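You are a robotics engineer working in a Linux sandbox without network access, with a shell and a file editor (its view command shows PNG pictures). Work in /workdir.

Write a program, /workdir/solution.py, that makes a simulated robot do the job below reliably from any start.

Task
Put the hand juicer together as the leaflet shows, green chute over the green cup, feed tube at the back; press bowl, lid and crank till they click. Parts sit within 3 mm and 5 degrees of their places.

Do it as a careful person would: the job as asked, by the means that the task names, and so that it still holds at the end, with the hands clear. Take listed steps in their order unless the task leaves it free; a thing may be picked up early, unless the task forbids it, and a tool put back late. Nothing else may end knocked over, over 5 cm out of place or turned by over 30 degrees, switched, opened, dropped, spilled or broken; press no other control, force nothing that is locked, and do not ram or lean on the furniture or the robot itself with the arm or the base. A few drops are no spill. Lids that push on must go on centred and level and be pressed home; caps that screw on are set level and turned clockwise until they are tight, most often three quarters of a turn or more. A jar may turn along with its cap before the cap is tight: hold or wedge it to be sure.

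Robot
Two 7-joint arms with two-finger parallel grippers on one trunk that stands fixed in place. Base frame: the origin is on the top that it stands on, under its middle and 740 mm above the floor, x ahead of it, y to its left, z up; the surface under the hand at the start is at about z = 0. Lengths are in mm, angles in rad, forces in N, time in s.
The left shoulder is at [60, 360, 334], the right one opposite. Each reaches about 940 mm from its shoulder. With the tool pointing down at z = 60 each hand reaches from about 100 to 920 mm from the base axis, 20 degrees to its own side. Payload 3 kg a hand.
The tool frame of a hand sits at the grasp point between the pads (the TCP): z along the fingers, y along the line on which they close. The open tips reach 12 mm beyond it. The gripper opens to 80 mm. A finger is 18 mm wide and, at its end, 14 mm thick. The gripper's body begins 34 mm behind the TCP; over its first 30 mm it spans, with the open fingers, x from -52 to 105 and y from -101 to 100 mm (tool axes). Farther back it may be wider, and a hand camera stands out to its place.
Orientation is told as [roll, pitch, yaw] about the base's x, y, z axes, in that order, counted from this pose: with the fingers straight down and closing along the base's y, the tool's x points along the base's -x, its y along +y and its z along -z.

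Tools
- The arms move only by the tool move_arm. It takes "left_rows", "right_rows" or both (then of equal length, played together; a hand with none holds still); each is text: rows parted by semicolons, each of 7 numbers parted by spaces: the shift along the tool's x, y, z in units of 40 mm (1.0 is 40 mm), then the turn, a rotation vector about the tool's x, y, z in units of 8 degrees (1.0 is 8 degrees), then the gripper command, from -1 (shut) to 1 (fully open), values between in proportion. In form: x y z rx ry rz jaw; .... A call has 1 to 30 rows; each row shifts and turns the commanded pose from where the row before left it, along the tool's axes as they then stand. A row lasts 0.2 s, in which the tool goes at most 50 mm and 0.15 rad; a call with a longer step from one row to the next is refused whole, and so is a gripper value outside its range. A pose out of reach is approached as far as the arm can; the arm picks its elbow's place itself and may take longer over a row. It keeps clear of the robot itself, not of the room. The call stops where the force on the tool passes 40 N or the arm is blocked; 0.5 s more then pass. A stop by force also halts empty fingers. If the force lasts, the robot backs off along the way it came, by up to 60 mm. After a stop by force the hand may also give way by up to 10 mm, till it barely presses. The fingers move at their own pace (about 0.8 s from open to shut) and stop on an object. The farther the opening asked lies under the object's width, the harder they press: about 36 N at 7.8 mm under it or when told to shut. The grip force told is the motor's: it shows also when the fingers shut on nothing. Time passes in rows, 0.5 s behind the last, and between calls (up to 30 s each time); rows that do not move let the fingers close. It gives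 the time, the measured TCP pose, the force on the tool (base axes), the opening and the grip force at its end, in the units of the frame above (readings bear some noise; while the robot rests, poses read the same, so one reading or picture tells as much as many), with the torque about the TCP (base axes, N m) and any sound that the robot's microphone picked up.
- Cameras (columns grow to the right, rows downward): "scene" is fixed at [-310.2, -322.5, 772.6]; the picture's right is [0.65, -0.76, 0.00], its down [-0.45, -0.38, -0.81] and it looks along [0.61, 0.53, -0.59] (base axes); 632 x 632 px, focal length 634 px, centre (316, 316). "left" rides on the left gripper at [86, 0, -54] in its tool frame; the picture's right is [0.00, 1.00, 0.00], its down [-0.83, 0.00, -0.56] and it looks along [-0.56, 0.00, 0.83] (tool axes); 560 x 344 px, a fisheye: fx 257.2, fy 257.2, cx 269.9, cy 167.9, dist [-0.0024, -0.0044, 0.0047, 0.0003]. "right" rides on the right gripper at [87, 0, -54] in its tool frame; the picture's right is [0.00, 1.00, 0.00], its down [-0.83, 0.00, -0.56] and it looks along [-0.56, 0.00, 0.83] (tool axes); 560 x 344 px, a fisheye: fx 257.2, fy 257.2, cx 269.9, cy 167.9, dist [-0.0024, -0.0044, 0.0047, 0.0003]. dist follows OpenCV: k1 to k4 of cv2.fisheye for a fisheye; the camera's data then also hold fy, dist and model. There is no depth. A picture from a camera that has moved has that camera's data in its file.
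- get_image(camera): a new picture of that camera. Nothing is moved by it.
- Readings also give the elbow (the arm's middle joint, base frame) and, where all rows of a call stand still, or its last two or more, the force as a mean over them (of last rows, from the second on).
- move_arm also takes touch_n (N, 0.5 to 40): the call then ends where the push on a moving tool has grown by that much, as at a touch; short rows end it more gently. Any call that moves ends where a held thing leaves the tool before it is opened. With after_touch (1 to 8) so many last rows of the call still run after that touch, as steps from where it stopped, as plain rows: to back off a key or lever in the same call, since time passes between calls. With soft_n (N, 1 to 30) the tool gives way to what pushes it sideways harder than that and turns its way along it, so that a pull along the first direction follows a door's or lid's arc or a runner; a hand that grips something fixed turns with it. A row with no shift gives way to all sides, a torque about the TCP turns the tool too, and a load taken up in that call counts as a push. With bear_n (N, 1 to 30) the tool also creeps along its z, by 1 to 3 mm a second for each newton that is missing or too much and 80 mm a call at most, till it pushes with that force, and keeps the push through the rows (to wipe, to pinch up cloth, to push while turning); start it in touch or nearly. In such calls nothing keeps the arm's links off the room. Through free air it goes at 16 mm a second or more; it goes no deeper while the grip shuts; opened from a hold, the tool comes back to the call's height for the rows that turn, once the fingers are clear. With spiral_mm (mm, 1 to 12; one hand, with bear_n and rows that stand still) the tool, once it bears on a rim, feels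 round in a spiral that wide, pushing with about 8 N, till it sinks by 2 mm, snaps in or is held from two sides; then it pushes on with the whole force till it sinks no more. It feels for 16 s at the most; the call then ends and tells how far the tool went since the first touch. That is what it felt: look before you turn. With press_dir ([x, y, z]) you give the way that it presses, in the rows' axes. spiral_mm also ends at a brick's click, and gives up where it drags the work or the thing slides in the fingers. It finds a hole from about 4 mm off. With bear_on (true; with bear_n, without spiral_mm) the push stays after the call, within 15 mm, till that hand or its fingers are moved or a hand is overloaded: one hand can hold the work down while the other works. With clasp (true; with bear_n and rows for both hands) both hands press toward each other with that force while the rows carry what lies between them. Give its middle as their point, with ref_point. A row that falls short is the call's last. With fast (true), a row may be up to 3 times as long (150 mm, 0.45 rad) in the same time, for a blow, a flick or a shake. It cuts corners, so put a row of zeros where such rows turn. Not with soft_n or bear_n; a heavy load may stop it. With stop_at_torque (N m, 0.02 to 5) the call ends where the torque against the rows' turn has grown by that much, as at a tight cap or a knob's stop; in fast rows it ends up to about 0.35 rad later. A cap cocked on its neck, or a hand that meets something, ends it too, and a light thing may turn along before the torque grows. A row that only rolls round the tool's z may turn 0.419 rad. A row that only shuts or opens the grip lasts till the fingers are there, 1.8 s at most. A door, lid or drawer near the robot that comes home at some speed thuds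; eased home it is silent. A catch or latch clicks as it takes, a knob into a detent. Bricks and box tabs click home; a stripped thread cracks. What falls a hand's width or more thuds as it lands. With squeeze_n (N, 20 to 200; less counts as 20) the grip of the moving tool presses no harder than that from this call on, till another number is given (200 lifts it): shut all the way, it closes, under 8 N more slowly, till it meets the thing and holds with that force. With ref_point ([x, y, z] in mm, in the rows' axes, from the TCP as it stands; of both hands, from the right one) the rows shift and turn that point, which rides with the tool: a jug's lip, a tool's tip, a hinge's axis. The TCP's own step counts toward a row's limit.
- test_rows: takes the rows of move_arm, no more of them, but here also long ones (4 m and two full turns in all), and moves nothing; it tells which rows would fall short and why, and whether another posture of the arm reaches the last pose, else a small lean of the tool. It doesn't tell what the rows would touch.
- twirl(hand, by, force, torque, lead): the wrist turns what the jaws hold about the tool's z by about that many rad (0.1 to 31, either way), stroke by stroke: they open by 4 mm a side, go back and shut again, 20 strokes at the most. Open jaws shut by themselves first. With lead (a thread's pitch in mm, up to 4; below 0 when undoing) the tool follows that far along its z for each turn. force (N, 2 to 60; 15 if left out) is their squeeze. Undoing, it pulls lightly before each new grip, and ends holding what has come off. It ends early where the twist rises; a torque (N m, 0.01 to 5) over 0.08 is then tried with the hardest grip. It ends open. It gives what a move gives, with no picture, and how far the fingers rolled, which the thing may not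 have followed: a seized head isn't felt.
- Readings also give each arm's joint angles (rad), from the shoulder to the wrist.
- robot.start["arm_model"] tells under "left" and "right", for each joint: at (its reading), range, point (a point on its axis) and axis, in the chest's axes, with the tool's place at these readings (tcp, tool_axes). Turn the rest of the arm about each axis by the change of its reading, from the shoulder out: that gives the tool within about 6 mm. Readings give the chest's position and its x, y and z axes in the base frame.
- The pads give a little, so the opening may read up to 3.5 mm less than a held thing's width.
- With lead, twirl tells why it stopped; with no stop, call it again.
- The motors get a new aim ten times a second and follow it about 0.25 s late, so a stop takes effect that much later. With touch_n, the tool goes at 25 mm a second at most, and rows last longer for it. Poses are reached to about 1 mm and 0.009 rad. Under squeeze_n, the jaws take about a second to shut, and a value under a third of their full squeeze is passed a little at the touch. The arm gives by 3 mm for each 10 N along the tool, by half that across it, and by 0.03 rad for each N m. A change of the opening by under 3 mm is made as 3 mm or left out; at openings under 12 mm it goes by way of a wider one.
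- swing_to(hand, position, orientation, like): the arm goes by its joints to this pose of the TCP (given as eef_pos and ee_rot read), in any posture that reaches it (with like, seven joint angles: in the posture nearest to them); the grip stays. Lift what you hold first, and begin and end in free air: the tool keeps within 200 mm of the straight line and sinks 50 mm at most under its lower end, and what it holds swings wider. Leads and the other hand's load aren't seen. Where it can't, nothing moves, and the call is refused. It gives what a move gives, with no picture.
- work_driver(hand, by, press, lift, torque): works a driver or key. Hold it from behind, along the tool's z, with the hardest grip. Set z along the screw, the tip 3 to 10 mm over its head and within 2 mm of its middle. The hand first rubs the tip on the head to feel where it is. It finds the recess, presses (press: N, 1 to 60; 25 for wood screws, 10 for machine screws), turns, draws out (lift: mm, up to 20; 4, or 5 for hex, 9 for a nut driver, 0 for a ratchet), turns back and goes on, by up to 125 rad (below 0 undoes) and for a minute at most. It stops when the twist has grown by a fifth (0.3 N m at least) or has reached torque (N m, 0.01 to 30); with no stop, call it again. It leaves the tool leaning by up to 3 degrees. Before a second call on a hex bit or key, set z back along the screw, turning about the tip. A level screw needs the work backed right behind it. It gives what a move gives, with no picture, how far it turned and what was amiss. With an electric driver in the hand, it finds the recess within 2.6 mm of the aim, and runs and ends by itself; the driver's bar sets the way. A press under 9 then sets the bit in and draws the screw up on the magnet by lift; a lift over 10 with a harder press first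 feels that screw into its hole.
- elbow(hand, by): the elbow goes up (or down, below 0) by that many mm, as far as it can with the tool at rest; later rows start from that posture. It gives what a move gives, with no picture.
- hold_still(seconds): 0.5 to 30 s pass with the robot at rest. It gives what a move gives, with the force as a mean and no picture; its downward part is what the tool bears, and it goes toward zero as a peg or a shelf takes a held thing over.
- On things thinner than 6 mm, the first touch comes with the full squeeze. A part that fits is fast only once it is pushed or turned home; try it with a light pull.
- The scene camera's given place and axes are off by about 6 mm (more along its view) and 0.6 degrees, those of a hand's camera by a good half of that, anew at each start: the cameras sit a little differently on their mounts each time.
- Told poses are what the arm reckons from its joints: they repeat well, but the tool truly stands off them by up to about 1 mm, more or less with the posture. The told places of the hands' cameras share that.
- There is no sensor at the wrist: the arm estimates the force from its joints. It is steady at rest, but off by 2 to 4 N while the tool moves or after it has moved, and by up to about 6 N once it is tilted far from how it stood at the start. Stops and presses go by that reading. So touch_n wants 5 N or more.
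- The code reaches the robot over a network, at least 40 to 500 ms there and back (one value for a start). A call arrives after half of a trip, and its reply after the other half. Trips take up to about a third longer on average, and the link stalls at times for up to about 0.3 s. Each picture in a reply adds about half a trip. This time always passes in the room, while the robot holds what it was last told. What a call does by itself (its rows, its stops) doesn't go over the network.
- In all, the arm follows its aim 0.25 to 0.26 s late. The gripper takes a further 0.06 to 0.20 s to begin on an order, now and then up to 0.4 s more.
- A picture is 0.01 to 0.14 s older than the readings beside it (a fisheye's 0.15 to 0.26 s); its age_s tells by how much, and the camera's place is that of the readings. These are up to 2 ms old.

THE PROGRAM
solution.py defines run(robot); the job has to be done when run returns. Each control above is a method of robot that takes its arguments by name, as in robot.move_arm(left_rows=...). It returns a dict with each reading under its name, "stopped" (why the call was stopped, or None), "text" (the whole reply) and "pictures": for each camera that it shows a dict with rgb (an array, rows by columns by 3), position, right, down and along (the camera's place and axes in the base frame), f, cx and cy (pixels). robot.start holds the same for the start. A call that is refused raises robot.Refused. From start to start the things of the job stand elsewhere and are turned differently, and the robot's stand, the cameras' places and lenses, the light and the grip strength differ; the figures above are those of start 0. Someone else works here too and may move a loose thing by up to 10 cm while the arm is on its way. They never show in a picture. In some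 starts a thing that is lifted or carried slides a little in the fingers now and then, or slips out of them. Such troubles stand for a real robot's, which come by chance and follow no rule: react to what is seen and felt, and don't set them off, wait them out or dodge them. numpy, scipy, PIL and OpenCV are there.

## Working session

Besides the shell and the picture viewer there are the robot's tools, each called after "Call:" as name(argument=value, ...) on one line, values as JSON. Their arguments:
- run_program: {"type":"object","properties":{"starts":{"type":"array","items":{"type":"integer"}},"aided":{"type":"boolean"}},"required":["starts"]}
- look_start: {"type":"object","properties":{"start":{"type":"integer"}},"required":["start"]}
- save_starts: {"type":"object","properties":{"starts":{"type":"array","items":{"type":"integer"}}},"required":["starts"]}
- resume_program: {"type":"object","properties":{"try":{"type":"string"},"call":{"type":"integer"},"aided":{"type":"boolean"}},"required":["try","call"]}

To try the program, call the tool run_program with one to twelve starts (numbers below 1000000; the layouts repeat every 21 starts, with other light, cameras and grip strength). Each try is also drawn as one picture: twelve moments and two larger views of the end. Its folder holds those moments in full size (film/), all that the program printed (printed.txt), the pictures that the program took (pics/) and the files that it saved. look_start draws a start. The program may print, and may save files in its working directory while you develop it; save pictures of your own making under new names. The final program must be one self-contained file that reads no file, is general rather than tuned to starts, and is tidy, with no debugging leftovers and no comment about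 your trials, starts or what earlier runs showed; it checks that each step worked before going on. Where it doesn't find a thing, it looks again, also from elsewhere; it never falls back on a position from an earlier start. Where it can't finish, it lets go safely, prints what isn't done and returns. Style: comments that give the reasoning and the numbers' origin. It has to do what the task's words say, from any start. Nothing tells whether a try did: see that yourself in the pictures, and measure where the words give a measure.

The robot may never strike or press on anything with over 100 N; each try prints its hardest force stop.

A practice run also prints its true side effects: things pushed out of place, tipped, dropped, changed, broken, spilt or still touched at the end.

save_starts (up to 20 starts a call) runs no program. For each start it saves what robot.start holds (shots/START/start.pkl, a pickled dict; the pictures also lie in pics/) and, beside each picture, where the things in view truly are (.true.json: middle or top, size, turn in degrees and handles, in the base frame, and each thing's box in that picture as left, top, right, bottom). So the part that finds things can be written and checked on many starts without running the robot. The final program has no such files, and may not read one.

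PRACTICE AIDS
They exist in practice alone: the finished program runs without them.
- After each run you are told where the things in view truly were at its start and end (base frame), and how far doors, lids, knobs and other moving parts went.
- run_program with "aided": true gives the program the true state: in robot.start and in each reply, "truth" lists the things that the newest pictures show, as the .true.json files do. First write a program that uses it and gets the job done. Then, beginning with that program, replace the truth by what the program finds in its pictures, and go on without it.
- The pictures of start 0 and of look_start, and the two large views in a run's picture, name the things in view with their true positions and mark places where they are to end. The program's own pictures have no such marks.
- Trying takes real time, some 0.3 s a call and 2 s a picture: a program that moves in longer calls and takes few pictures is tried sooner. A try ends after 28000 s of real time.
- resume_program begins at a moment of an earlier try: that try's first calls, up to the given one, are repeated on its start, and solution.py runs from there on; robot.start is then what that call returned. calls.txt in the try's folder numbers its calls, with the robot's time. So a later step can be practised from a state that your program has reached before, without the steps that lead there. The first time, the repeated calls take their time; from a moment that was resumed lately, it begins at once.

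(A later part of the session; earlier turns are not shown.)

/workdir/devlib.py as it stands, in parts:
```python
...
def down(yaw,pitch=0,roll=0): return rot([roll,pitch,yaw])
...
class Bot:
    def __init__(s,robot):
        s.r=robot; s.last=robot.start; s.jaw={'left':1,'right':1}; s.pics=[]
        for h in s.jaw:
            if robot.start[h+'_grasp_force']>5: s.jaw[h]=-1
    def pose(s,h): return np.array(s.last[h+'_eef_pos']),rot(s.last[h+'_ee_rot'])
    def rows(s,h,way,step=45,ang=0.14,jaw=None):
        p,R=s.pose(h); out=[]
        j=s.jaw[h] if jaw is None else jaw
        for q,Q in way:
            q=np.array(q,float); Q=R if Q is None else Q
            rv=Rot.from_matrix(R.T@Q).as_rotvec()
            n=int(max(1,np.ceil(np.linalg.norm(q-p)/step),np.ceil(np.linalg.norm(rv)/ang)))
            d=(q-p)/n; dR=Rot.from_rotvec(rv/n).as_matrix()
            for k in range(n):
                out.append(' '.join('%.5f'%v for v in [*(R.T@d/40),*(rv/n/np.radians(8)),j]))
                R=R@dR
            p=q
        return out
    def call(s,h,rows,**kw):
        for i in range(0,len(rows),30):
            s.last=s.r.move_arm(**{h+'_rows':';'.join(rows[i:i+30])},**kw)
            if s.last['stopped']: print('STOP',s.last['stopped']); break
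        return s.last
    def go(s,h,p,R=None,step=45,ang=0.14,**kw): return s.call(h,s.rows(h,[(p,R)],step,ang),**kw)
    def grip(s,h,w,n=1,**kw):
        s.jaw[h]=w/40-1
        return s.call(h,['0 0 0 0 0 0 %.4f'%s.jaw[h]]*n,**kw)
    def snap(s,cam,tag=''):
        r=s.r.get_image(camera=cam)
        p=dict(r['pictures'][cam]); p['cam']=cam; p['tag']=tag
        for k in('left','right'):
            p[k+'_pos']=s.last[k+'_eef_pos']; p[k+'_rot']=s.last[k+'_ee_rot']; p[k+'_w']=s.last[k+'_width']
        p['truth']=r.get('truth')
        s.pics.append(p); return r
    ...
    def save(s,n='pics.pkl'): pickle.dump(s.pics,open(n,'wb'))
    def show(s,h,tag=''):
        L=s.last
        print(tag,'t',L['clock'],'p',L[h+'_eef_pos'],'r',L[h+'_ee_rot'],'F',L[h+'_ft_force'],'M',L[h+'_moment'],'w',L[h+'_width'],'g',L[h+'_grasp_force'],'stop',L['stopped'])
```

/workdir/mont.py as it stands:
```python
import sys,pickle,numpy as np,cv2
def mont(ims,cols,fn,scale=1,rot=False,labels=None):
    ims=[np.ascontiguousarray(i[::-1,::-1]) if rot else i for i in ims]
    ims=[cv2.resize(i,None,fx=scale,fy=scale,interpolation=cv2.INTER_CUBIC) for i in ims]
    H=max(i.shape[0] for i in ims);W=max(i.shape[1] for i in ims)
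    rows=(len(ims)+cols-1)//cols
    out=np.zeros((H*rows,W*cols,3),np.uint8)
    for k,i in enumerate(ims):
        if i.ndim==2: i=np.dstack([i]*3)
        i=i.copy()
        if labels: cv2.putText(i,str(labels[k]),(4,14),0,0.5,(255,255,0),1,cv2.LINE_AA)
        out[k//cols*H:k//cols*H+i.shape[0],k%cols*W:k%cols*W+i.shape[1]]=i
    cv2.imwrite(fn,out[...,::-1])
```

View /workdir/tmp/b.png

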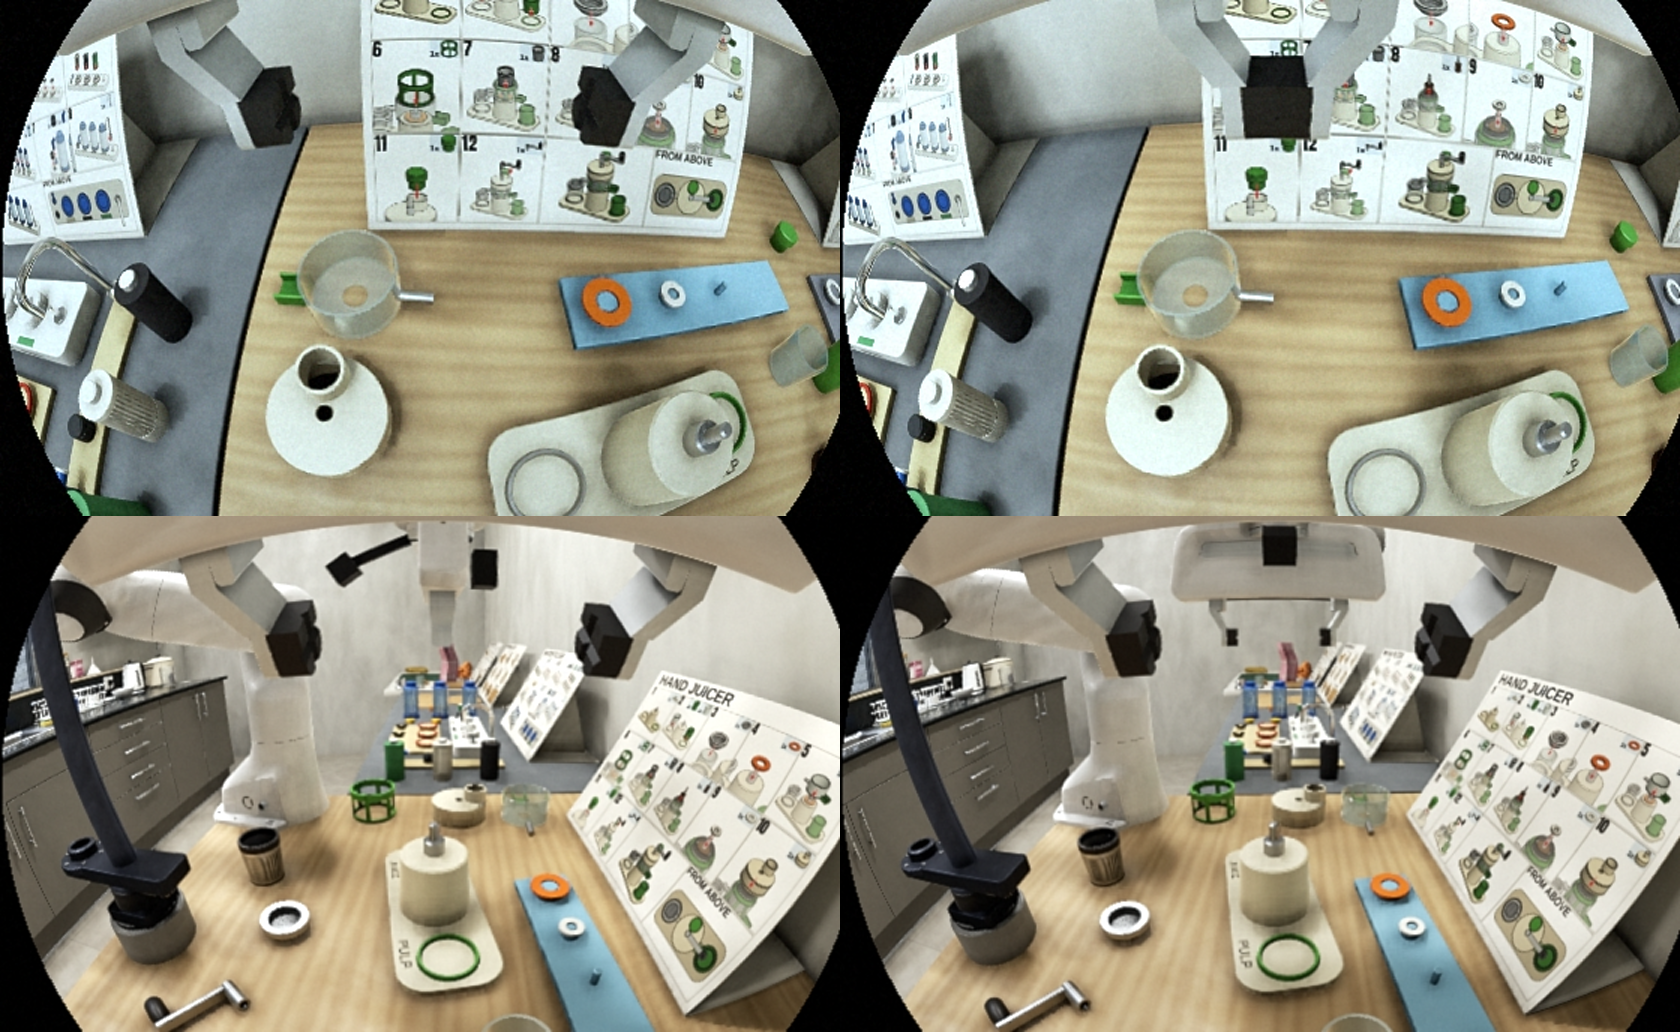

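```bash
cd /workdir
python3 - <<'E'
s=open('/workdir/devlib.py').read()
s=s.replace("""        for h in s.jaw:
""","""        s.cmd={h:s.pose(h) for h in s.jaw}
        for h in s.jaw:
""")
s=s.replace("p,R=s.pose(h); out=[]","p,R=s.cmd[h]; out=[]")
s=s.replace("""            p=q
        return out""","""            p=q
        s.end=(p,R)
        return out""")
s=s.replace("""    def go(s,h,p,R=None,step=45,ang=0.14,**kw): return s.call(h,s.rows(h,[(p,R)],step,ang),**kw)""",
"""    def go(s,h,p,R=None,step=45,ang=0.14,**kw): return s.path(h,[(p,R)],step,ang,**kw)
    def path(s,h,way,step=45,ang=0.14,**kw):
        rows=s.rows(h,way,step,ang); s.call(h,rows,**kw)
        m=s.pose(h); c=s.end
        if s.last['stopped'] or set(kw)&{'soft_n','bear_n'}: s.cmd[h]=(m[0],c[1] if 'soft_n' not in kw and Rot.from_matrix(c[1].T@m[1]).magnitude()<0.03 else m[1])
        else:
            s.cmd[h]=c
            if np.linalg.norm(m[0]-c[0])>4: print('SHORT',m[0],c[0],s.last['text'][-300:])
        return s.last
    def note(s):
        L=s.last
        return {k:v for k,v in L.items() if not k.startswith(('left_','right_','chest','left joints','right joints')) and k not in('text','truth','pictures','clock','stopped')}""")
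s=s.replace("'stop',L['stopped'])","'stop',(L['stopped'] or '')[:90],s.note() or '')")
s=s.replace("print('STOP',s.last['stopped']); ","")
s=s.replace("p['truth']=r.get('truth')","p['truth']=r.get('truth'); s.learn(r)")
s=s.replace("s.pics=[]","s.pics=[]; s.T={}; s.learn(robot.start)")
s+='''    def learn(s,r):
        for t in r.get('truth') or []: s.T[t['name']]=t
    def at(s,n): return np.array(s.T[n]['centre'],float)
    def yaw(s,n): return np.radians(s.T[n]['yaw'])
def Z(z): return np.array([0,0,z*1.])
def xy(p,z): return np.array([p[0],p[1],z*1.])
def dirv(a): return np.array([np.cos(a),np.sin(a),0])
'''
open('/workdir/devlib.py','w').write(s)
E
cat > solution.py <<'E'
import sys,os
sys.path.insert(0,'/workdir')
from devlib import *
np.set_printoptions(suppress=True,precision=3,linewidth=200)
def run(robot):
    b=Bot(robot); h='right'
    b.path('left',[([450,360,400],down(-0.8)),([400,260,400],down(-np.pi/2,-0.7)),([400,120,400],down(-np.pi/2,-np.pi/2))]); b.show('left')
    b.snap('left','bg')
    for n,z,w,yaw,off,dz in [('clear juice cup',50,70,0.7,None,20),('green pulp cup',50,70,0.4,None,20),('pip sieve',20,74,0.8,None,10),('orange sealing ring',28,62,1.45,None,8),
                      ('white thrust washer',28,44,1.45,None,8),('green wiper cage',54,80,1.37,None,25),('steel strainer',64,74,1.2,None,30),('brown auger',88,30,1.1,None,40),('green pusher',32,52,1.2,None,15),
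                      ('juicer lid',46,50,b.yaw('juicer lid')+np.pi/2,26*dirv(b.yaw('juicer lid')+np.pi/2),25)]:
        P=xy(b.at(n),z)+(0 if off is None else off)
        b.grip(h,w)
        b.path(h,[(xy(b.cmd[h][0],220),None),([330,-30,220],down(yaw)),(xy(P,200),down(yaw)),(P+Z(90),None)])
        b.snap(h,n+' above')
        b.go(h,P+Z(40)); b.snap(h,n+' near')
        b.go(h,P,step=15); b.show(h,n); b.snap(h,n+' at')
        b.grip(h,0,squeeze_n=20); b.show(h,'  grip')
        b.path(h,[(P+Z(10),None),(xy(P,200),None),([400,-60,220],down(np.pi/2))]); b.snap(h,n+' held')
        C=np.array([400,30,325.])
        for pitch in (0,-0.6,-1.2):
            R=down(np.pi/2,pitch)
            b.go(h,C-R[:,2]*dz,R); b.show(h,'  show'); b.snap('left',n+' side')
        b.path(h,[([400,-60,220],down(np.pi/2)),(xy(P,200),down(yaw)),(P+Z(15),None)])
        b.go(h,P+Z(0.5),step=8); b.grip(h,w); b.go(h,xy(P,200))
        b.save()
E
```

```text
(no output)
```

Call:
run_program(starts=[5], aided=true)

```text
start 5: the program ran to its end; ended at 294 s after 202 calls; force stops 0; side effects: none; picture: runs/005_start5/film.png
truly, at the start (base frame, mm): juicer stand middle [351.0, 78.0, 58.0], turned -89.0 degrees; clear juice cup middle [361.0, -99.0, 26.0], turned -80.0 degrees; green pulp cup middle [452.0, -195.0, 26.0], turned -135.0 degrees; pip sieve middle [168.0, 39.0, 9.0], turned -98.0 degrees; orange sealing ring middle [491.0, 167.0, 20.0], turned -97.0 degrees; green wiper cage middle [199.0, 304.0, 26.0], turned 136.0 degrees; steel strainer middle [225.0, 150.0, 31.0], turned 167.0 degrees; brown auger middle [253.0, 54.0, 48.0], turned 156.0 degrees; white thrust washer middle [483.0, 92.0, 20.0], turned -97.0 degrees; green pusher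 middle [176.0, -52.0, 16.0], turned -105.0 degrees; juicing bowl middle [509.0, 394.0, 23.0], turned 80.0 degrees; juicer lid middle [348.0, 327.0, 26.0], turned -68.0 degrees; crank middle [470.0, -18.0, 39.0], turned -97.0 degrees; leaflet middle [647.0, 57.0, 133.0], turned -89.0 degrees; large white ring middle [458.0, -278.0, 20.0], turned -90.0 degrees; blue draining board middle [478.0, 53.0, 14.0], turned -97.0 degrees
truly, at the end (base frame, mm): juicer stand middle [351.0, 78.0, 58.0], turned -89.0 degrees; clear juice cup middle [362.0, -99.0, 26.0], turned -80.0 degrees; green pulp cup middle [452.0, -195.0, 26.0], turned -134.0 degrees; pip sieve middle [168.0, 38.0, 9.0], turned -108.0 degrees; orange sealing ring middle [491.0, 167.0, 20.0], turned -97.0 degrees; green wiper cage middle [199.0, 304.0, 26.0], turned 136.0 degrees; steel strainer middle [225.0, 150.0, 31.0], turned 167.0 degrees; brown auger middle [253.0, 54.0, 48.0], turned 156.0 degrees; white thrust washer middle [483.0, 92.0, 20.0], turned -97.0 degrees; green pusher middle [176.0, -52.0, 16.0], turned -105.0 degrees; juicing bowl middle [509.0, 394.0, 23.0], turned 80.0 degrees; juicer lid middle [348.0, 327.0, 26.0], turned -68.0 degrees; crank middle [470.0, -18.0, 39.0], turned -97.0 degrees; leaflet middle [647.0, 57.0, 133.0], turned -89.0 degrees; blue draining board middle [478.0, 53.0, 14.0], turned -97.0 degrees
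ow 1 (row 1: the arm is stretched; short by 27.0 mm and 0.0 rad)
right joints allow a turn about the tool's z of: [1.396, -4.189]
chest position: [-0.1, -0.0, 333.9]
chest axes: [[1.0, 0.0, 0.0], [0.0, 1.0, 0.0], [0.0, 0.0, 1.0]]
  show t 281.6 p [301.5, 218.1, 604.3] r [0.006, -0.002, 0.457] F [1.5, 0.3, -1.6] M [0.0, -0.02, -0.02] w 0.0 g 17.7 stop  {'right hand out of reach, approached as far as the arm can': 'row 1 (row 1: the arm is stretched; short by 27.0 mm and 0.0 rad)'}
SHORT [288.2 212.4 599.3] [400.     15.884 345.633] h: 0.0
right_grasp_force: 17.4
right_joint angles: [-0.705, 0.084, 2.073, 1.592, -0.571, 1.232, 1.0]
right_elbow: [97.1, -297.0, 652.0]
right joints allow a turn about the tool's z of: [1.047, -4.712]
chest position: [-0.1, -0.0, 333.9]
chest axes: [[1.0, 0.0, 0.0], [0.0, 1.0, 0.0], [0.0, 0.0, 1.0]]
  show t 283.8 p [288.2, 212.4, 599.3] r [0.005, -0.606, 0.448] F [0.9, -1.1, -1.2] M [0.1, -0.07, 0.18] w 0.0 g 17.4 stop  
SHORT [280.2 208.4 587.5] [400.      6.699 334.059]  0.0
right_grasp_force: 17.0
right_joint angles: [-0.871, 0.288, 2.372, 1.969, -1.454, 1.066, 1.59]
right_elbow: [124.9, -348.1, 654.0]
right joints allow a turn about the tool's z of: [0.349, -5.236]
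chest position: [-0.1, -0.0, 333.9]
chest axes: [[1.0, 0.0, 0.0], [0.0, 1.0, 0.0], [0.0, 0.0, 1.0]]
  show t 285.9 p [280.2, 208.4, 587.5] r [0.018, -1.204, 0.442] F [0.9, 0.4, -0.6] M [0.06, -0.08, 0.28] w 0.0 g 17.0 stop  
SHORT [304.1 228.2 468.9] [372.107 336.74   61.   ] ght hand out of reach, approached as far as the arm can: row 12 (row 12: the arm would meet the other arm; short by 36.0 mm and 0.105 rad)
right joints allow a turn about the tool's z of: [0.0, -1.571]
chest position: [-0.1, 0.1, 333.9]
chest axes: [[1.0, 0.0, 0.0], [0.0, 1.0, 0.0], [0.0, 0.0, 1.0]]
SHORT [304.  228.1 468.9] [372.107 336.74   46.5  ] ]
right hand out of reach, approached as far as the arm can: row 1 (row 1: the arm would meet the other arm; short by 7.0 mm and 0.0 rad)
right joints allow a turn about the tool's z of: [0.0, -1.571]
chest position: [-0.1, -0.0, 333.9]
chest axes: [[1.0, 0.0, 0.0], [0.0, 1.0, 0.0], [0.0, 0.0, 1.0]]
SHORT [303.7 227.  594.3] [372.107 336.74  200.   ] .0, 546.0]
right hand out of reach, approached as far as the arm can: row 4 (row 4: the arm is stretched; short by 28.0 mm and 0.0 rad)
right joints allow a turn about the tool's z of: [1.047, -4.538]
chest position: [-0.1, -0.0, 333.9]
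chest axes: [[1.0, 0.0, 0.0], [0.0, 1.0, 0.0], [0.0, 0.0, 1.0]]
```

```bash
cd /workdir && grep -E " t [0-9]" runs/005_start5/printed.txt | grep -v show | cut -c1-230; python3 -c "
from mont import *
P=pickle.load(open('runs/005_start5/pics.pkl','rb'))
S=[p for p in P if p['tag'].endswith('side')][:27]
S=[S[3*i+k] for k in range(3) for i in range(9)]
ims=[p['rgb'][0:190,175:365] for p in S]
ims=[ims[k*9+i] for r in (range(5),[5,6,7,8,8]) for k in range(3) for i in r]
mont(ims[:15],5,'tmp/a.png',2,True);mont(ims[15:],5,'tmp/b.png',2,True)
"
```

```text
 t 4.8 p [400.3, 120.6, 400.6] r [1.32, -1.569, -2.892] F [5.2, 1.4, -1.5] M [-0.09, 0.34, -0.37] w 80.1 g 0.0 stop  
clear juice cup t 12.9 p [361.2, -99.5, 49.8] r [-0.005, 0.002, 0.7] F [0.5, 0.5, -0.6] M [0.0, 0.16, 0.03] w 70.0 g 0.0 stop  
  grip t 14.9 p [361.2, -99.5, 50.0] r [-0.005, 0.0, 0.7] F [0.6, 0.7, -0.6] M [0.0, 0.16, 0.03] w 53.0 g 19.3 stop  
green pulp cup t 39.7 p [452.2, -195.5, 49.7] r [0.002, 0.0, 0.398] F [0.5, 0.5, 1.9] M [-0.1, 0.03, 0.04] w 70.0 g 0.1 stop  
  grip t 42.0 p [452.0, -195.4, 50.0] r [0.0, -0.002, 0.398] F [1.0, 0.3, 1.5] M [-0.08, 0.1, 0.03] w 52.4 g 19.1 stop  
pip sieve t 68.2 p [168.0, 39.1, 19.8] r [0.004, 0.003, 0.798] F [1.8, -1.5, -1.2] M [0.19, 0.19, 0.06] w 74.3 g 0.0 stop  
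  grip t 70.5 p [168.2, 38.9, 19.9] r [0.004, 0.001, 0.798] F [2.1, -1.6, -1.5] M [0.18, 0.23, 0.07] w 56.3 g 18.5 stop  
orange sealing ring t 95.9 p [411.5, 69.1, 120.8] r [0.0, -0.002, 1.445] F [0.1, -0.5, -1.7] M [0.06, -0.03, 0.06] w 62.1 g 0.1 stop  
  grip t 99.3 p [411.6, 69.1, 120.7] r [0.0, -0.004, 1.452] F [0.9, -0.7, -0.3] M [0.08, 0.06, 0.05] w 0.0 g 30.7 stop  
white thrust washer t 126.0 p [403.5, -5.6, 120.7] r [0.0, 0.0, 1.452] F [-0.1, -2.1, 0.6] M [0.24, 0.05, 0.03] w 43.9 g 0.1 stop  
  grip t 128.8 p [403.5, -5.7, 120.7] r [0.0, -0.002, 1.452] F [-0.3, -1.9, 0.9] M [0.22, 0.04, 0.03] w 0.0 g 25.8 stop  
green wiper cage t 154.4 p [119.0, 207.6, 148.3] r [-0.002, -0.002, 1.369] F [0.4, -0.2, 0.8] M [0.03, 0.06, 0.01] w 80.1 g 0.0 stop  
  grip t 158.7 p [119.1, 207.5, 147.8] r [-0.002, -0.003, 1.369] F [0.7, -0.2, 0.9] M [0.04, 0.09, 0.0] w 0.0 g 9.3 stop  
steel strainer t 188.1 p [145.7, 53.1, 158.1] r [-0.002, -0.004, 1.201] F [1.3, -1.0, 1.5] M [0.11, 0.17, 0.22] w 75.0 g 0.0 stop  
  grip t 192.1 p [145.7, 53.1, 158.0] r [-0.002, -0.005, 1.201] F [1.2, -1.0, 1.2] M [0.11, 0.17, 0.23] w 0.0 g 25.9 stop  
brown auger t 218.6 p [173.6, -42.0, 182.9] r [0.002, -0.002, 1.1] F [1.0, -0.8, 0.8] M [0.18, 0.07, 0.02] w 30.4 g 0.0 stop  
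  grip t 221.1 p [173.5, -42.1, 182.9] r [0.002, -0.002, 1.1] F [1.2, -0.8, 0.7] M [0.16, 0.09, 0.02] w 0.0 g 17.9 stop  
green pusher t 243.9 p [96.1, -148.4, 270.9] r [0.0, -0.002, 1.201] F [0.6, -0.6, 1.0] M [0.07, 0.14, 0.03] w 52.0 g 0.0 stop  {'right hand out of reach, approached as far as the arm can': "row 1 (row 1: the arm would meet the rob
  grip t 247.1 p [96.1, -148.5, 270.8] r [0.0, -0.002, 1.201] F [0.8, -0.7, 1.0] M [0.08, 0.17, 0.04] w 0.0 g 0.1 stop  
juicer lid t 273.2 p [292.3, 239.2, 438.1] r [0.005, -0.007, 0.384] F [2.2, -0.9, -0.3] M [0.05, 0.19, 0.12] w 49.5 g 0.1 stop  {'right hand out of reach, approached as far as the arm can': 'row 1 (row 1: the arm would meet the ot
  grip t 276.5 p [292.5, 239.1, 437.7] r [0.004, -0.007, 0.384] F [2.1, -0.1, 0.7] M [-0.03, 0.19, 0.15] w 0.0 g 17.4 stop  
```

View /workdir/tmp/a.png

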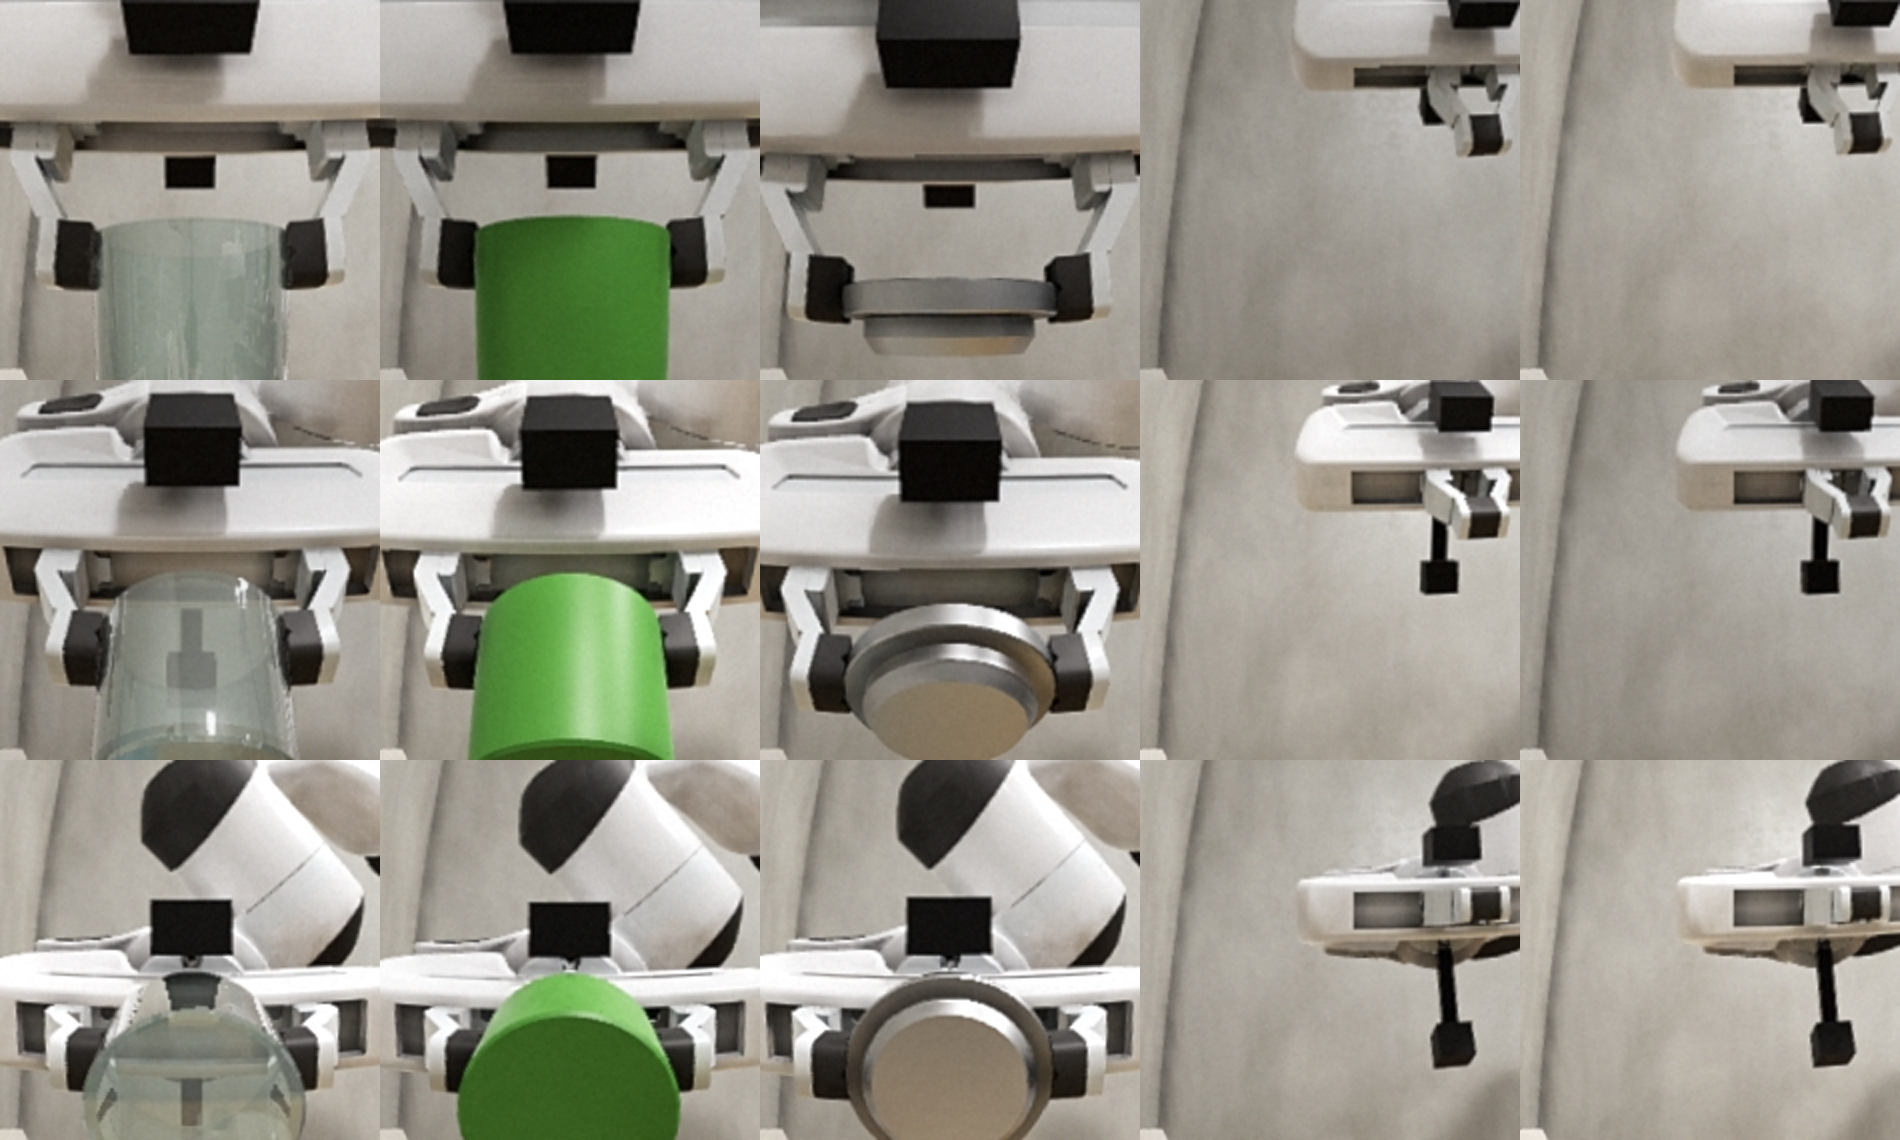

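View /workdir/tmp/b.png

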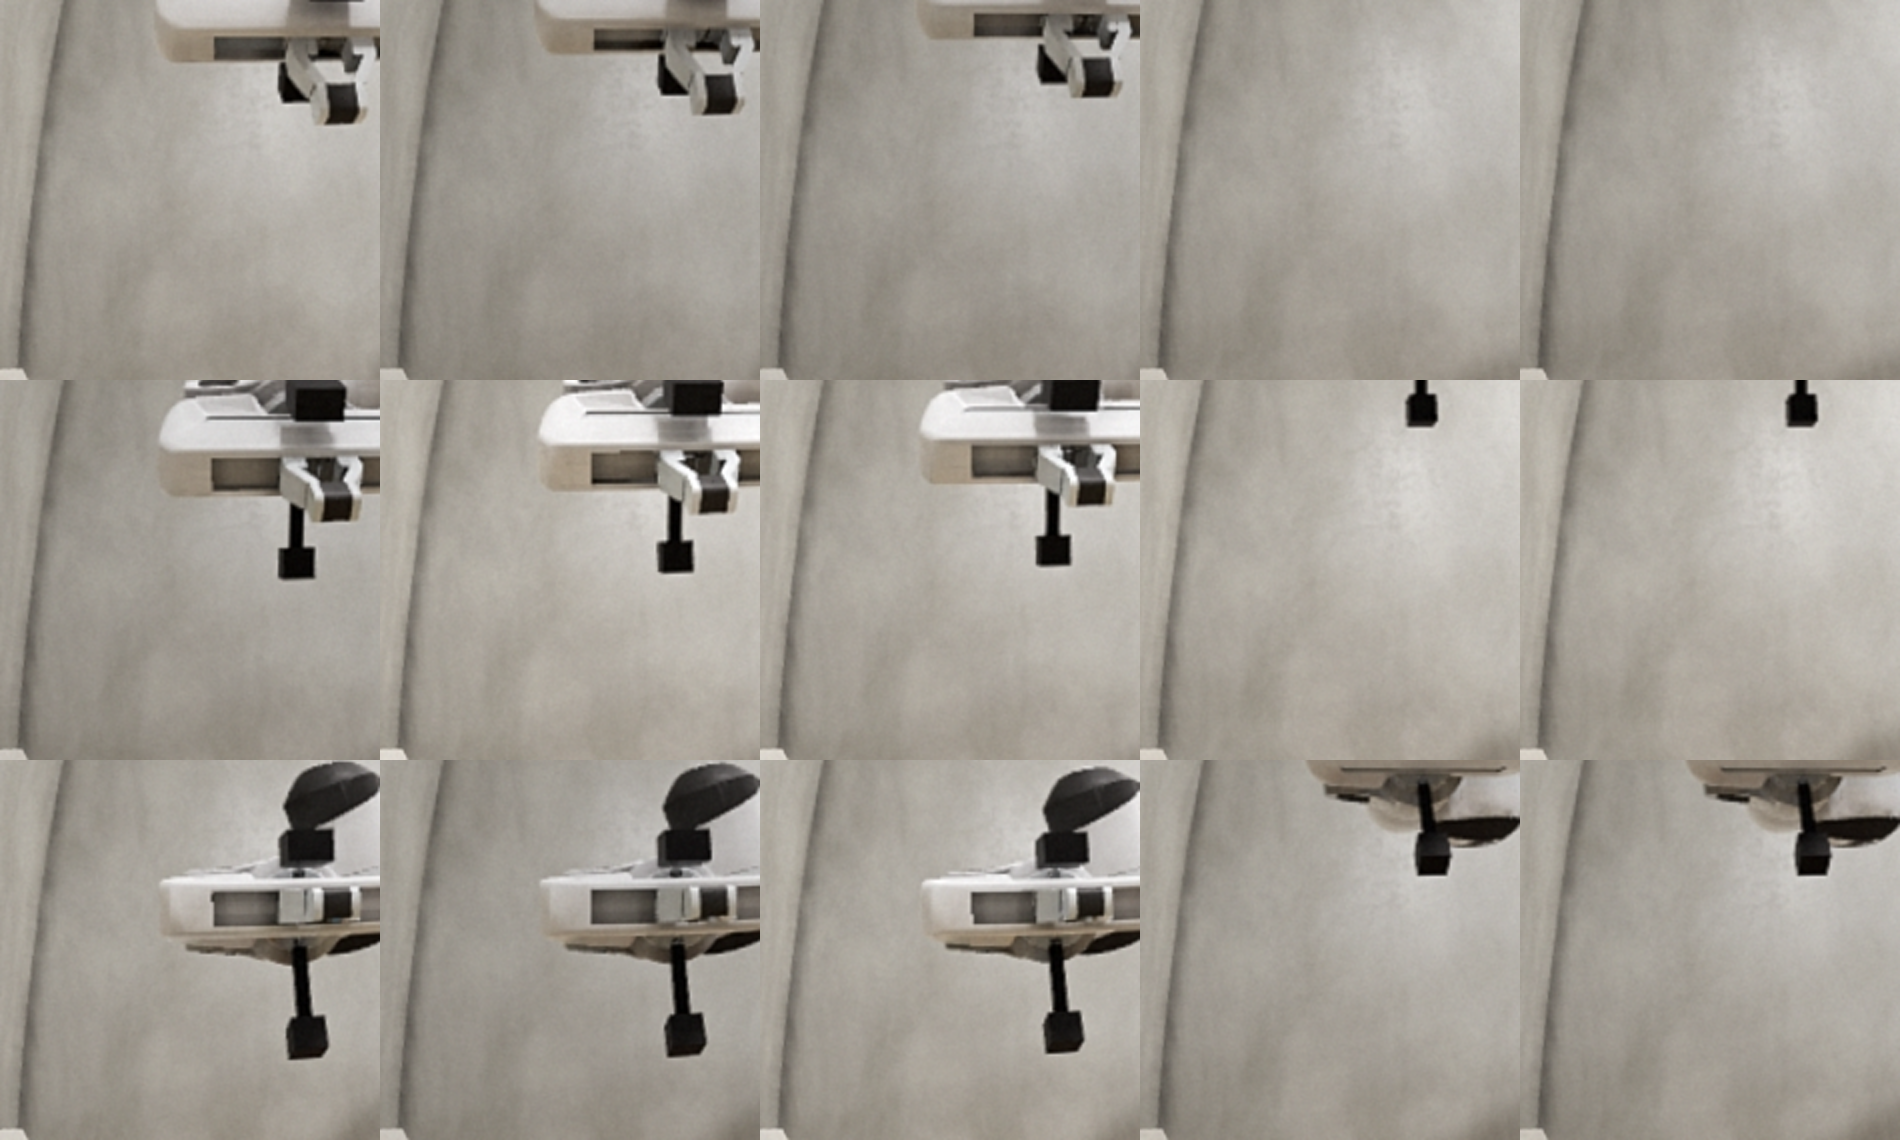

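```bash
cd /workdir
python3 - <<'E'
s=open('/workdir/devlib.py').read()
s=s.replace("""            s.cmd[h]=c
            if np.linalg.norm(m[0]-c[0])>4: print('SHORT',m[0],c[0],s.last['text'][-300:])""","""            s.cmd[h]=c
            if np.linalg.norm(m[0]-c[0])>6: print('SHORT',m[0],c[0],s.note()); s.cmd[h]=m""")
open('/workdir/devlib.py','w').write(s)
E
cat > solution.py <<'E'
import sys,os
sys.path.insert(0,'/workdir')
from devlib import *
np.set_printoptions(suppress=True,precision=3,linewidth=200)
def run(robot):
    b=Bot(robot); h='right'
    V=down(-np.pi/2,-np.pi/2)
    away=[([400,300,400],V),([450,400,450],down(-np.pi/2,-0.7)),([380,700,400],down(0))]
    come=[([450,400,450],down(-np.pi/2,-0.7)),([400,300,400],V),([400,120,400],V)]
    b.path('left',away[2:])
    cy=b.yaw('crank')
    for n,z,w,yaw,off,dz in [('orange sealing ring',26,62,1.45,None,8),
                      ('white thrust washer',27,44,1.45,None,8),('green wiper cage',54,80,1.37,None,25),('steel strainer',64,74,1.2,None,30),('brown auger',88,30,1.1,None,40),('green pusher',32,52,1.2,None,15),
                      ('juicer lid',46,50,b.yaw('juicer lid')+np.pi/2,26*dirv(b.yaw('juicer lid')+np.pi/2),25),('crank',42,40,cy+np.pi,-20*dirv(cy),5)]:
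        P=xy(b.at(n),z)+(0 if off is None else off)
        b.grip(h,w)
        b.path(h,[(xy(b.cmd[h][0],220),None),([330,-30,220],down(yaw)),(xy(P,200),down(yaw)),(P+Z(90),None)])
        b.snap(h,n+' above')
        b.go(h,P+Z(40)); b.snap(h,n+' near')
        b.go(h,P,step=15); b.show(h,n); b.snap(h,n+' at')
        b.grip(h,0,squeeze_n=20); b.show(h,'  grip')
        b.path(h,[(P+Z(10),None),(xy(P,200),None),([400,-60,220],down(np.pi/2))]); b.snap(h,n+' held')
        b.path('left',come)
        C=np.array([400,30,340.])
        for pitch,yy in ((0,np.pi/2),(-0.6,np.pi/2),(-1.2,np.pi/2)):
            R=down(yy,pitch)
            if n=='crank': R=R@Rot.from_rotvec([0,0,np.pi/2]).as_matrix(); C[1]=20
            b.go(h,C-R[:,2]*dz,R); b.snap('left',n+' side')
        b.path('left',away)
        b.path(h,[([400,-60,220],down(np.pi/2)),(xy(P,200),down(yaw)),(P+Z(25),None)])
        b.go(h,P+Z(0.5),step=8); b.grip(h,w); b.go(h,xy(P,200))
        b.save()
    b.path(h,[([400,-400,300],down(0))])
    h='left'; n='juicing bowl'; by=b.yaw(n)
    b.grip(h,30); P=xy(b.at(n),42)+41*dirv(by+np.pi/2); yaw=by-np.pi
    b.path(h,[([450,400,300],down(0)),(P+Z(90),down(yaw))]); b.snap(h,n+' above')
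    b.go(h,P+Z(40)); b.snap(h,n+' near')
    b.go(h,P,step=15); b.show(h,n); b.snap(h,n+' at')
    b.grip(h,0,squeeze_n=200); b.show(h,'  grip')
    b.path(h,[(P+Z(10),None),(xy(P,200),None),([400,60,220],down(-np.pi/2))]); b.snap(h,n+' held')
    V=down(np.pi/2,-np.pi/2)
    b.path('right',[([450,-400,450],down(np.pi/2,-0.7)),([400,-300,400],V),([400,-120,400],V)])
    C=np.array([400,0,340.])
    for pitch in (0,-0.6,-1.2):
        R=down(-np.pi/2,pitch)
        b.go(h,C-R[:,2]*20+np.array([-40,0,0]),R); b.snap('right',n+' side')
    b.save()
E
```

```text
(no output)
```

Call:
run_program(starts=[5], aided=true)

```text
start 5: the program ran to its end; ended at 360 s after 195 calls; force stops 0; side effects: jc bowl is still touched; picture: runs/006_start5/film.png
truly, at the start (base frame, mm): juicer stand middle [351.0, 78.0, 58.0], turned -89.0 degrees; clear juice cup middle [361.0, -99.0, 26.0], turned -80.0 degrees; green pulp cup middle [452.0, -195.0, 26.0], turned -135.0 degrees; pip sieve middle [168.0, 39.0, 9.0], turned -98.0 degrees; orange sealing ring middle [491.0, 167.0, 20.0], turned -97.0 degrees; green wiper cage middle [199.0, 304.0, 26.0], turned 136.0 degrees; steel strainer middle [225.0, 150.0, 31.0], turned 167.0 degrees; brown auger middle [253.0, 54.0, 48.0], turned 156.0 degrees; white thrust washer middle [483.0, 92.0, 20.0], turned -97.0 degrees; green pusher middle [176.0, -52.0, 16.0], turned -105.0 degrees; juicing bowl middle [509.0, 394.0, 23.0], turned 80.0 degrees; juicer lid middle [348.0, 327.0, 26.0], turned -68.0 degrees; crank middle [470.0, -18.0, 39.0], turned -97.0 degrees; leaflet middle [647.0, 57.0, 133.0], turned -89.0 degrees; large white ring middle [458.0, -278.0, 20.0], turned -90.0 degrees; blue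 draining board middle [478.0, 53.0, 14.0], turned -97.0 degrees
truly, at the end (base frame, mm): juicer stand middle [350.0, 78.0, 58.0], turned -89.0 degrees; clear juice cup middle [361.0, -99.0, 26.0], turned -80.0 degrees; green pulp cup middle [452.0, -195.0, 26.0], turned -135.0 degrees; pip sieve middle [168.0, 39.0, 9.0], turned -98.0 degrees; orange sealing ring middle [492.0, 169.0, 20.0], turned -98.0 degrees; green wiper cage middle [199.0, 304.0, 26.0], turned 136.0 degrees; steel strainer middle [224.0, 150.0, 31.0], turned 152.0 degrees; brown auger middle [253.0, 54.0, 48.0], turned 157.0 degrees; green pusher middle [175.0, -51.0, 16.0], turned -103.0 degrees; juicing bowl middle [400.0, 1.0, 338.0], turned 95.0 degrees; juicer lid middle [348.0, 326.0, 26.0], turned -68.0 degrees; crank middle [468.0, -18.0, 42.0], turned -98.0 degrees; blue draining board middle [478.0, 53.0, 14.0], turned -97.0 degrees; leaflet middle [650.0, 58.0, 133.0], turned -90.0 degrees; black sealing washer middle [258.0, -278.0, 21.0], turned -90.0 degrees; grey parts board middle [358.0, -310.0, 11.0], turned -90.0 degrees
eet the other arm; short by 41.0 mm and 0.07 rad)'}
SHORT [244.8 232.9 167. ] [400.      6.699 349.059] {'right hand out of reach, approached as far as the arm can': 'row 1 (row 1: the arm would meet the other arm; short by 37.0 mm and 0.14 rad)'}
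SHORT [236.7 236.1 203.4] [199. 304.  79.] {'right hand out of reach, approached as far as the arm can': 'row 17 (row 17: the arm would meet the other arm; short by 36.0 mm and 0.017 rad)'}
SHORT [215.3 274.7 117.6] [199.  304.   54.5] {'right hand out of reach, approached as far as the arm can': "row 13 (row 13: the arm would meet the robot's body; short by 8.0 mm and 0.0 rad)"}
SHORT [206.9 289.5 159.5] [199. 304. 200.] {'right hand out of reach, approached as far as the arm can': 'row 2 (row 2: the arm would meet the other arm; short by 44.0 mm and 0.0 rad)'}
SHORT [206.9 289.7 165.4] [225. 150. 154.] {'right hand out of reach, approached as far as the arm can': 'row 1 (row 1: the arm would meet the other arm; short by 24.0 mm and 0.0 rad)'}
steel strainer t 131.8 p [224.6, 149.7, 64.5] r [-0.003, -0.002, 1.411] F [-0.1, -1.3, -1.2] M [0.09, 0.01, 0.04] w 75.0 g 0.0 stop  
  grip t 134.1 p [224.8, 149.5, 64.6] r [-0.003, -0.002, 1.411] F [0.1, -1.5, -1.7] M [0.12, 0.01, 0.04] w 57.6 g 20.2 stop  
brown auger t 171.7 p [251.9, 54.5, 88.7] r [0.001, 0.004, 1.099] F [0.7, -0.9, 0.5] M [0.13, 0.17, 0.09] w 30.4 g 0.0 stop  
  grip t 174.2 p [252.0, 54.3, 88.7] r [0.001, 0.004, 1.099] F [0.8, -0.8, 0.5] M [0.12, 0.18, 0.08] w 7.7 g 30.8 stop  
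green pusher t 210.2 p [174.5, -51.4, 32.7] r [0.003, 0.0, 1.196] F [0.0, -1.4, 1.2] M [0.18, -0.01, 0.11] w 51.5 g 0.2 stop  
  grip t 212.3 p [174.7, -51.7, 32.3] r [0.003, 0.0, 1.196] F [-0.3, -1.6, 2.2] M [0.2, -0.02, 0.09] w 35.0 g 19.2 stop  
juicer lid t 252.5 p [372.3, 336.6, 47.5] r [0.003, 0.002, 0.381] F [0.3, -0.1, 3.1] M [0.13, 0.01, 0.04] w 49.1 g 0.1 stop  
  grip t 254.5 p [372.0, 336.7, 47.6] r [0.005, 0.002, 0.381] F [0.1, 0.2, 2.5] M [0.1, -0.02, 0.04] w 36.7 g 19.9 stop  
crank t 293.5 p [472.1, 2.5, 42.7] r [0.004, 0.0, 1.447] F [0.5, 0.9, 1.1] M [-0.07, 0.05, 0.0] w 39.8 g 0.1 stop  
  grip t 296.0 p [472.2, 2.3, 42.6] r [0.004, -0.002, 1.447] F [1.0, 0.3, 1.4] M [-0.03, 0.05, 0.0] w 12.4 g 20.8 stop  
juicing bowl t 341.0 p [469.0, 400.6, 41.9] r [-0.005, -0.002, -1.742] F [0.9, 1.4, 0.4] M [-0.22, 0.26, 0.14] w 30.4 g 0.2 stop  
  grip t 342.4 p [468.8, 400.6, 41.9] r [-0.004, -0.002, -1.742] F [1.2, 1.7, 0.5] M [-0.21, 0.22, 0.13] w 3.4 g 40.0 stop
```

```bash
cd /workdir && grep -E " t [0-9]|SHORT" runs/006_start5/printed.txt | head -12 | cut -c1-230; python3 -c "
from mont import *
P=pickle.load(open('runs/006_start5/pics.pkl','rb'))
S=[p for p in P if p['tag'].endswith('side') and 'cage' not in p['tag']]
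ims=[p['rgb'][0:220,160:380] for p in S]
ims=[ims[3*i+k] for r in (range(4),range(4,8)) for k in range(3) for i in r]
mont(ims[:12],4,'tmp/a.png',2,True);mont(ims[12:],4,'tmp/b.png',2,True)
"
```

```text
orange sealing ring t 11.8 p [491.2, 167.1, 27.6] r [-0.016, 0.0, 1.45] F [-2.8, -0.8, 3.8] M [0.04, -0.55, -0.02] w 62.1 g 0.2 stop  
  grip t 13.8 p [491.1, 166.2, 26.4] r [-0.004, -0.002, 1.452] F [0.8, -0.4, 0.4] M [0.06, 0.11, -0.08] w 45.2 g 19.7 stop  
white thrust washer t 51.5 p [484.5, 92.4, 29.4] r [0.016, 0.003, 1.449] F [4.7, 1.9, 3.9] M [-0.16, 0.51, -0.06] w 44.0 g 0.1 stop  
  grip t 53.5 p [484.8, 91.7, 28.6] r [0.013, 0.0, 1.445] F [6.6, -0.5, 3.1] M [0.08, 0.81, -0.06] w 27.2 g 19.5 stop  
SHORT [230.8 222.5 205.4] [199. 304. 144.] {'right hand out of reach, approached as far as the arm can': 'row 13 (row 13: the arm would meet the other arm; short by 43.0 mm and 0.0 rad)'}
SHORT [209.3 279.4 128.1] [199. 304.  94.] {'right hand out of reach, approached as far as the arm can': 'row 3 (row 3: the arm would meet the other arm; short by 7.0 mm and 0.0 rad)'}
SHORT [208.5 279.5 127.2] [199. 304.  54.] {'right hand out of reach, approached as far as the arm can': "row 1 (row 1: the arm would meet the robot's body; short by 12.0 mm and 0.0 rad)"}
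green wiper cage t 92.2 p [208.5, 279.5, 127.2] r [-0.002, 0.004, 1.372] F [1.0, -0.7, 0.6] M [0.03, 0.14, 0.06] w 80.1 g 0.1 stop  {'right hand out of reach, approached as far as the arm can': "row 1 (row 1: the arm would meet th
  grip t 96.5 p [208.3, 279.4, 127.2] r [-0.002, 0.004, 1.372] F [0.0, 0.0, -0.1] M [-0.06, 0.01, -0.01] w 0.0 g 22.8 stop  
SHORT [207.6 282.6 119.3] [400. -60. 220.] {'right hand out of reach, approached as far as the arm can': "row 1 (row 1: the arm would meet the robot's body; short by 26.0 mm and 0.0 rad)"}
SHORT [244.8 232.9 167.1] [400.  30. 365.] {'right hand out of reach, approached as far as the arm can': 'row 2 (row 2: the arm would meet the other arm; short by 11.0 mm and 0.0 rad)'}
SHORT [244.8 232.9 167. ] [400.     15.884 360.633] {'right hand out of reach, approached as far as the arm can': 'row 1 (row 1: the arm would meet the other arm; short by 41.0 mm and 0.07 rad)'}
```

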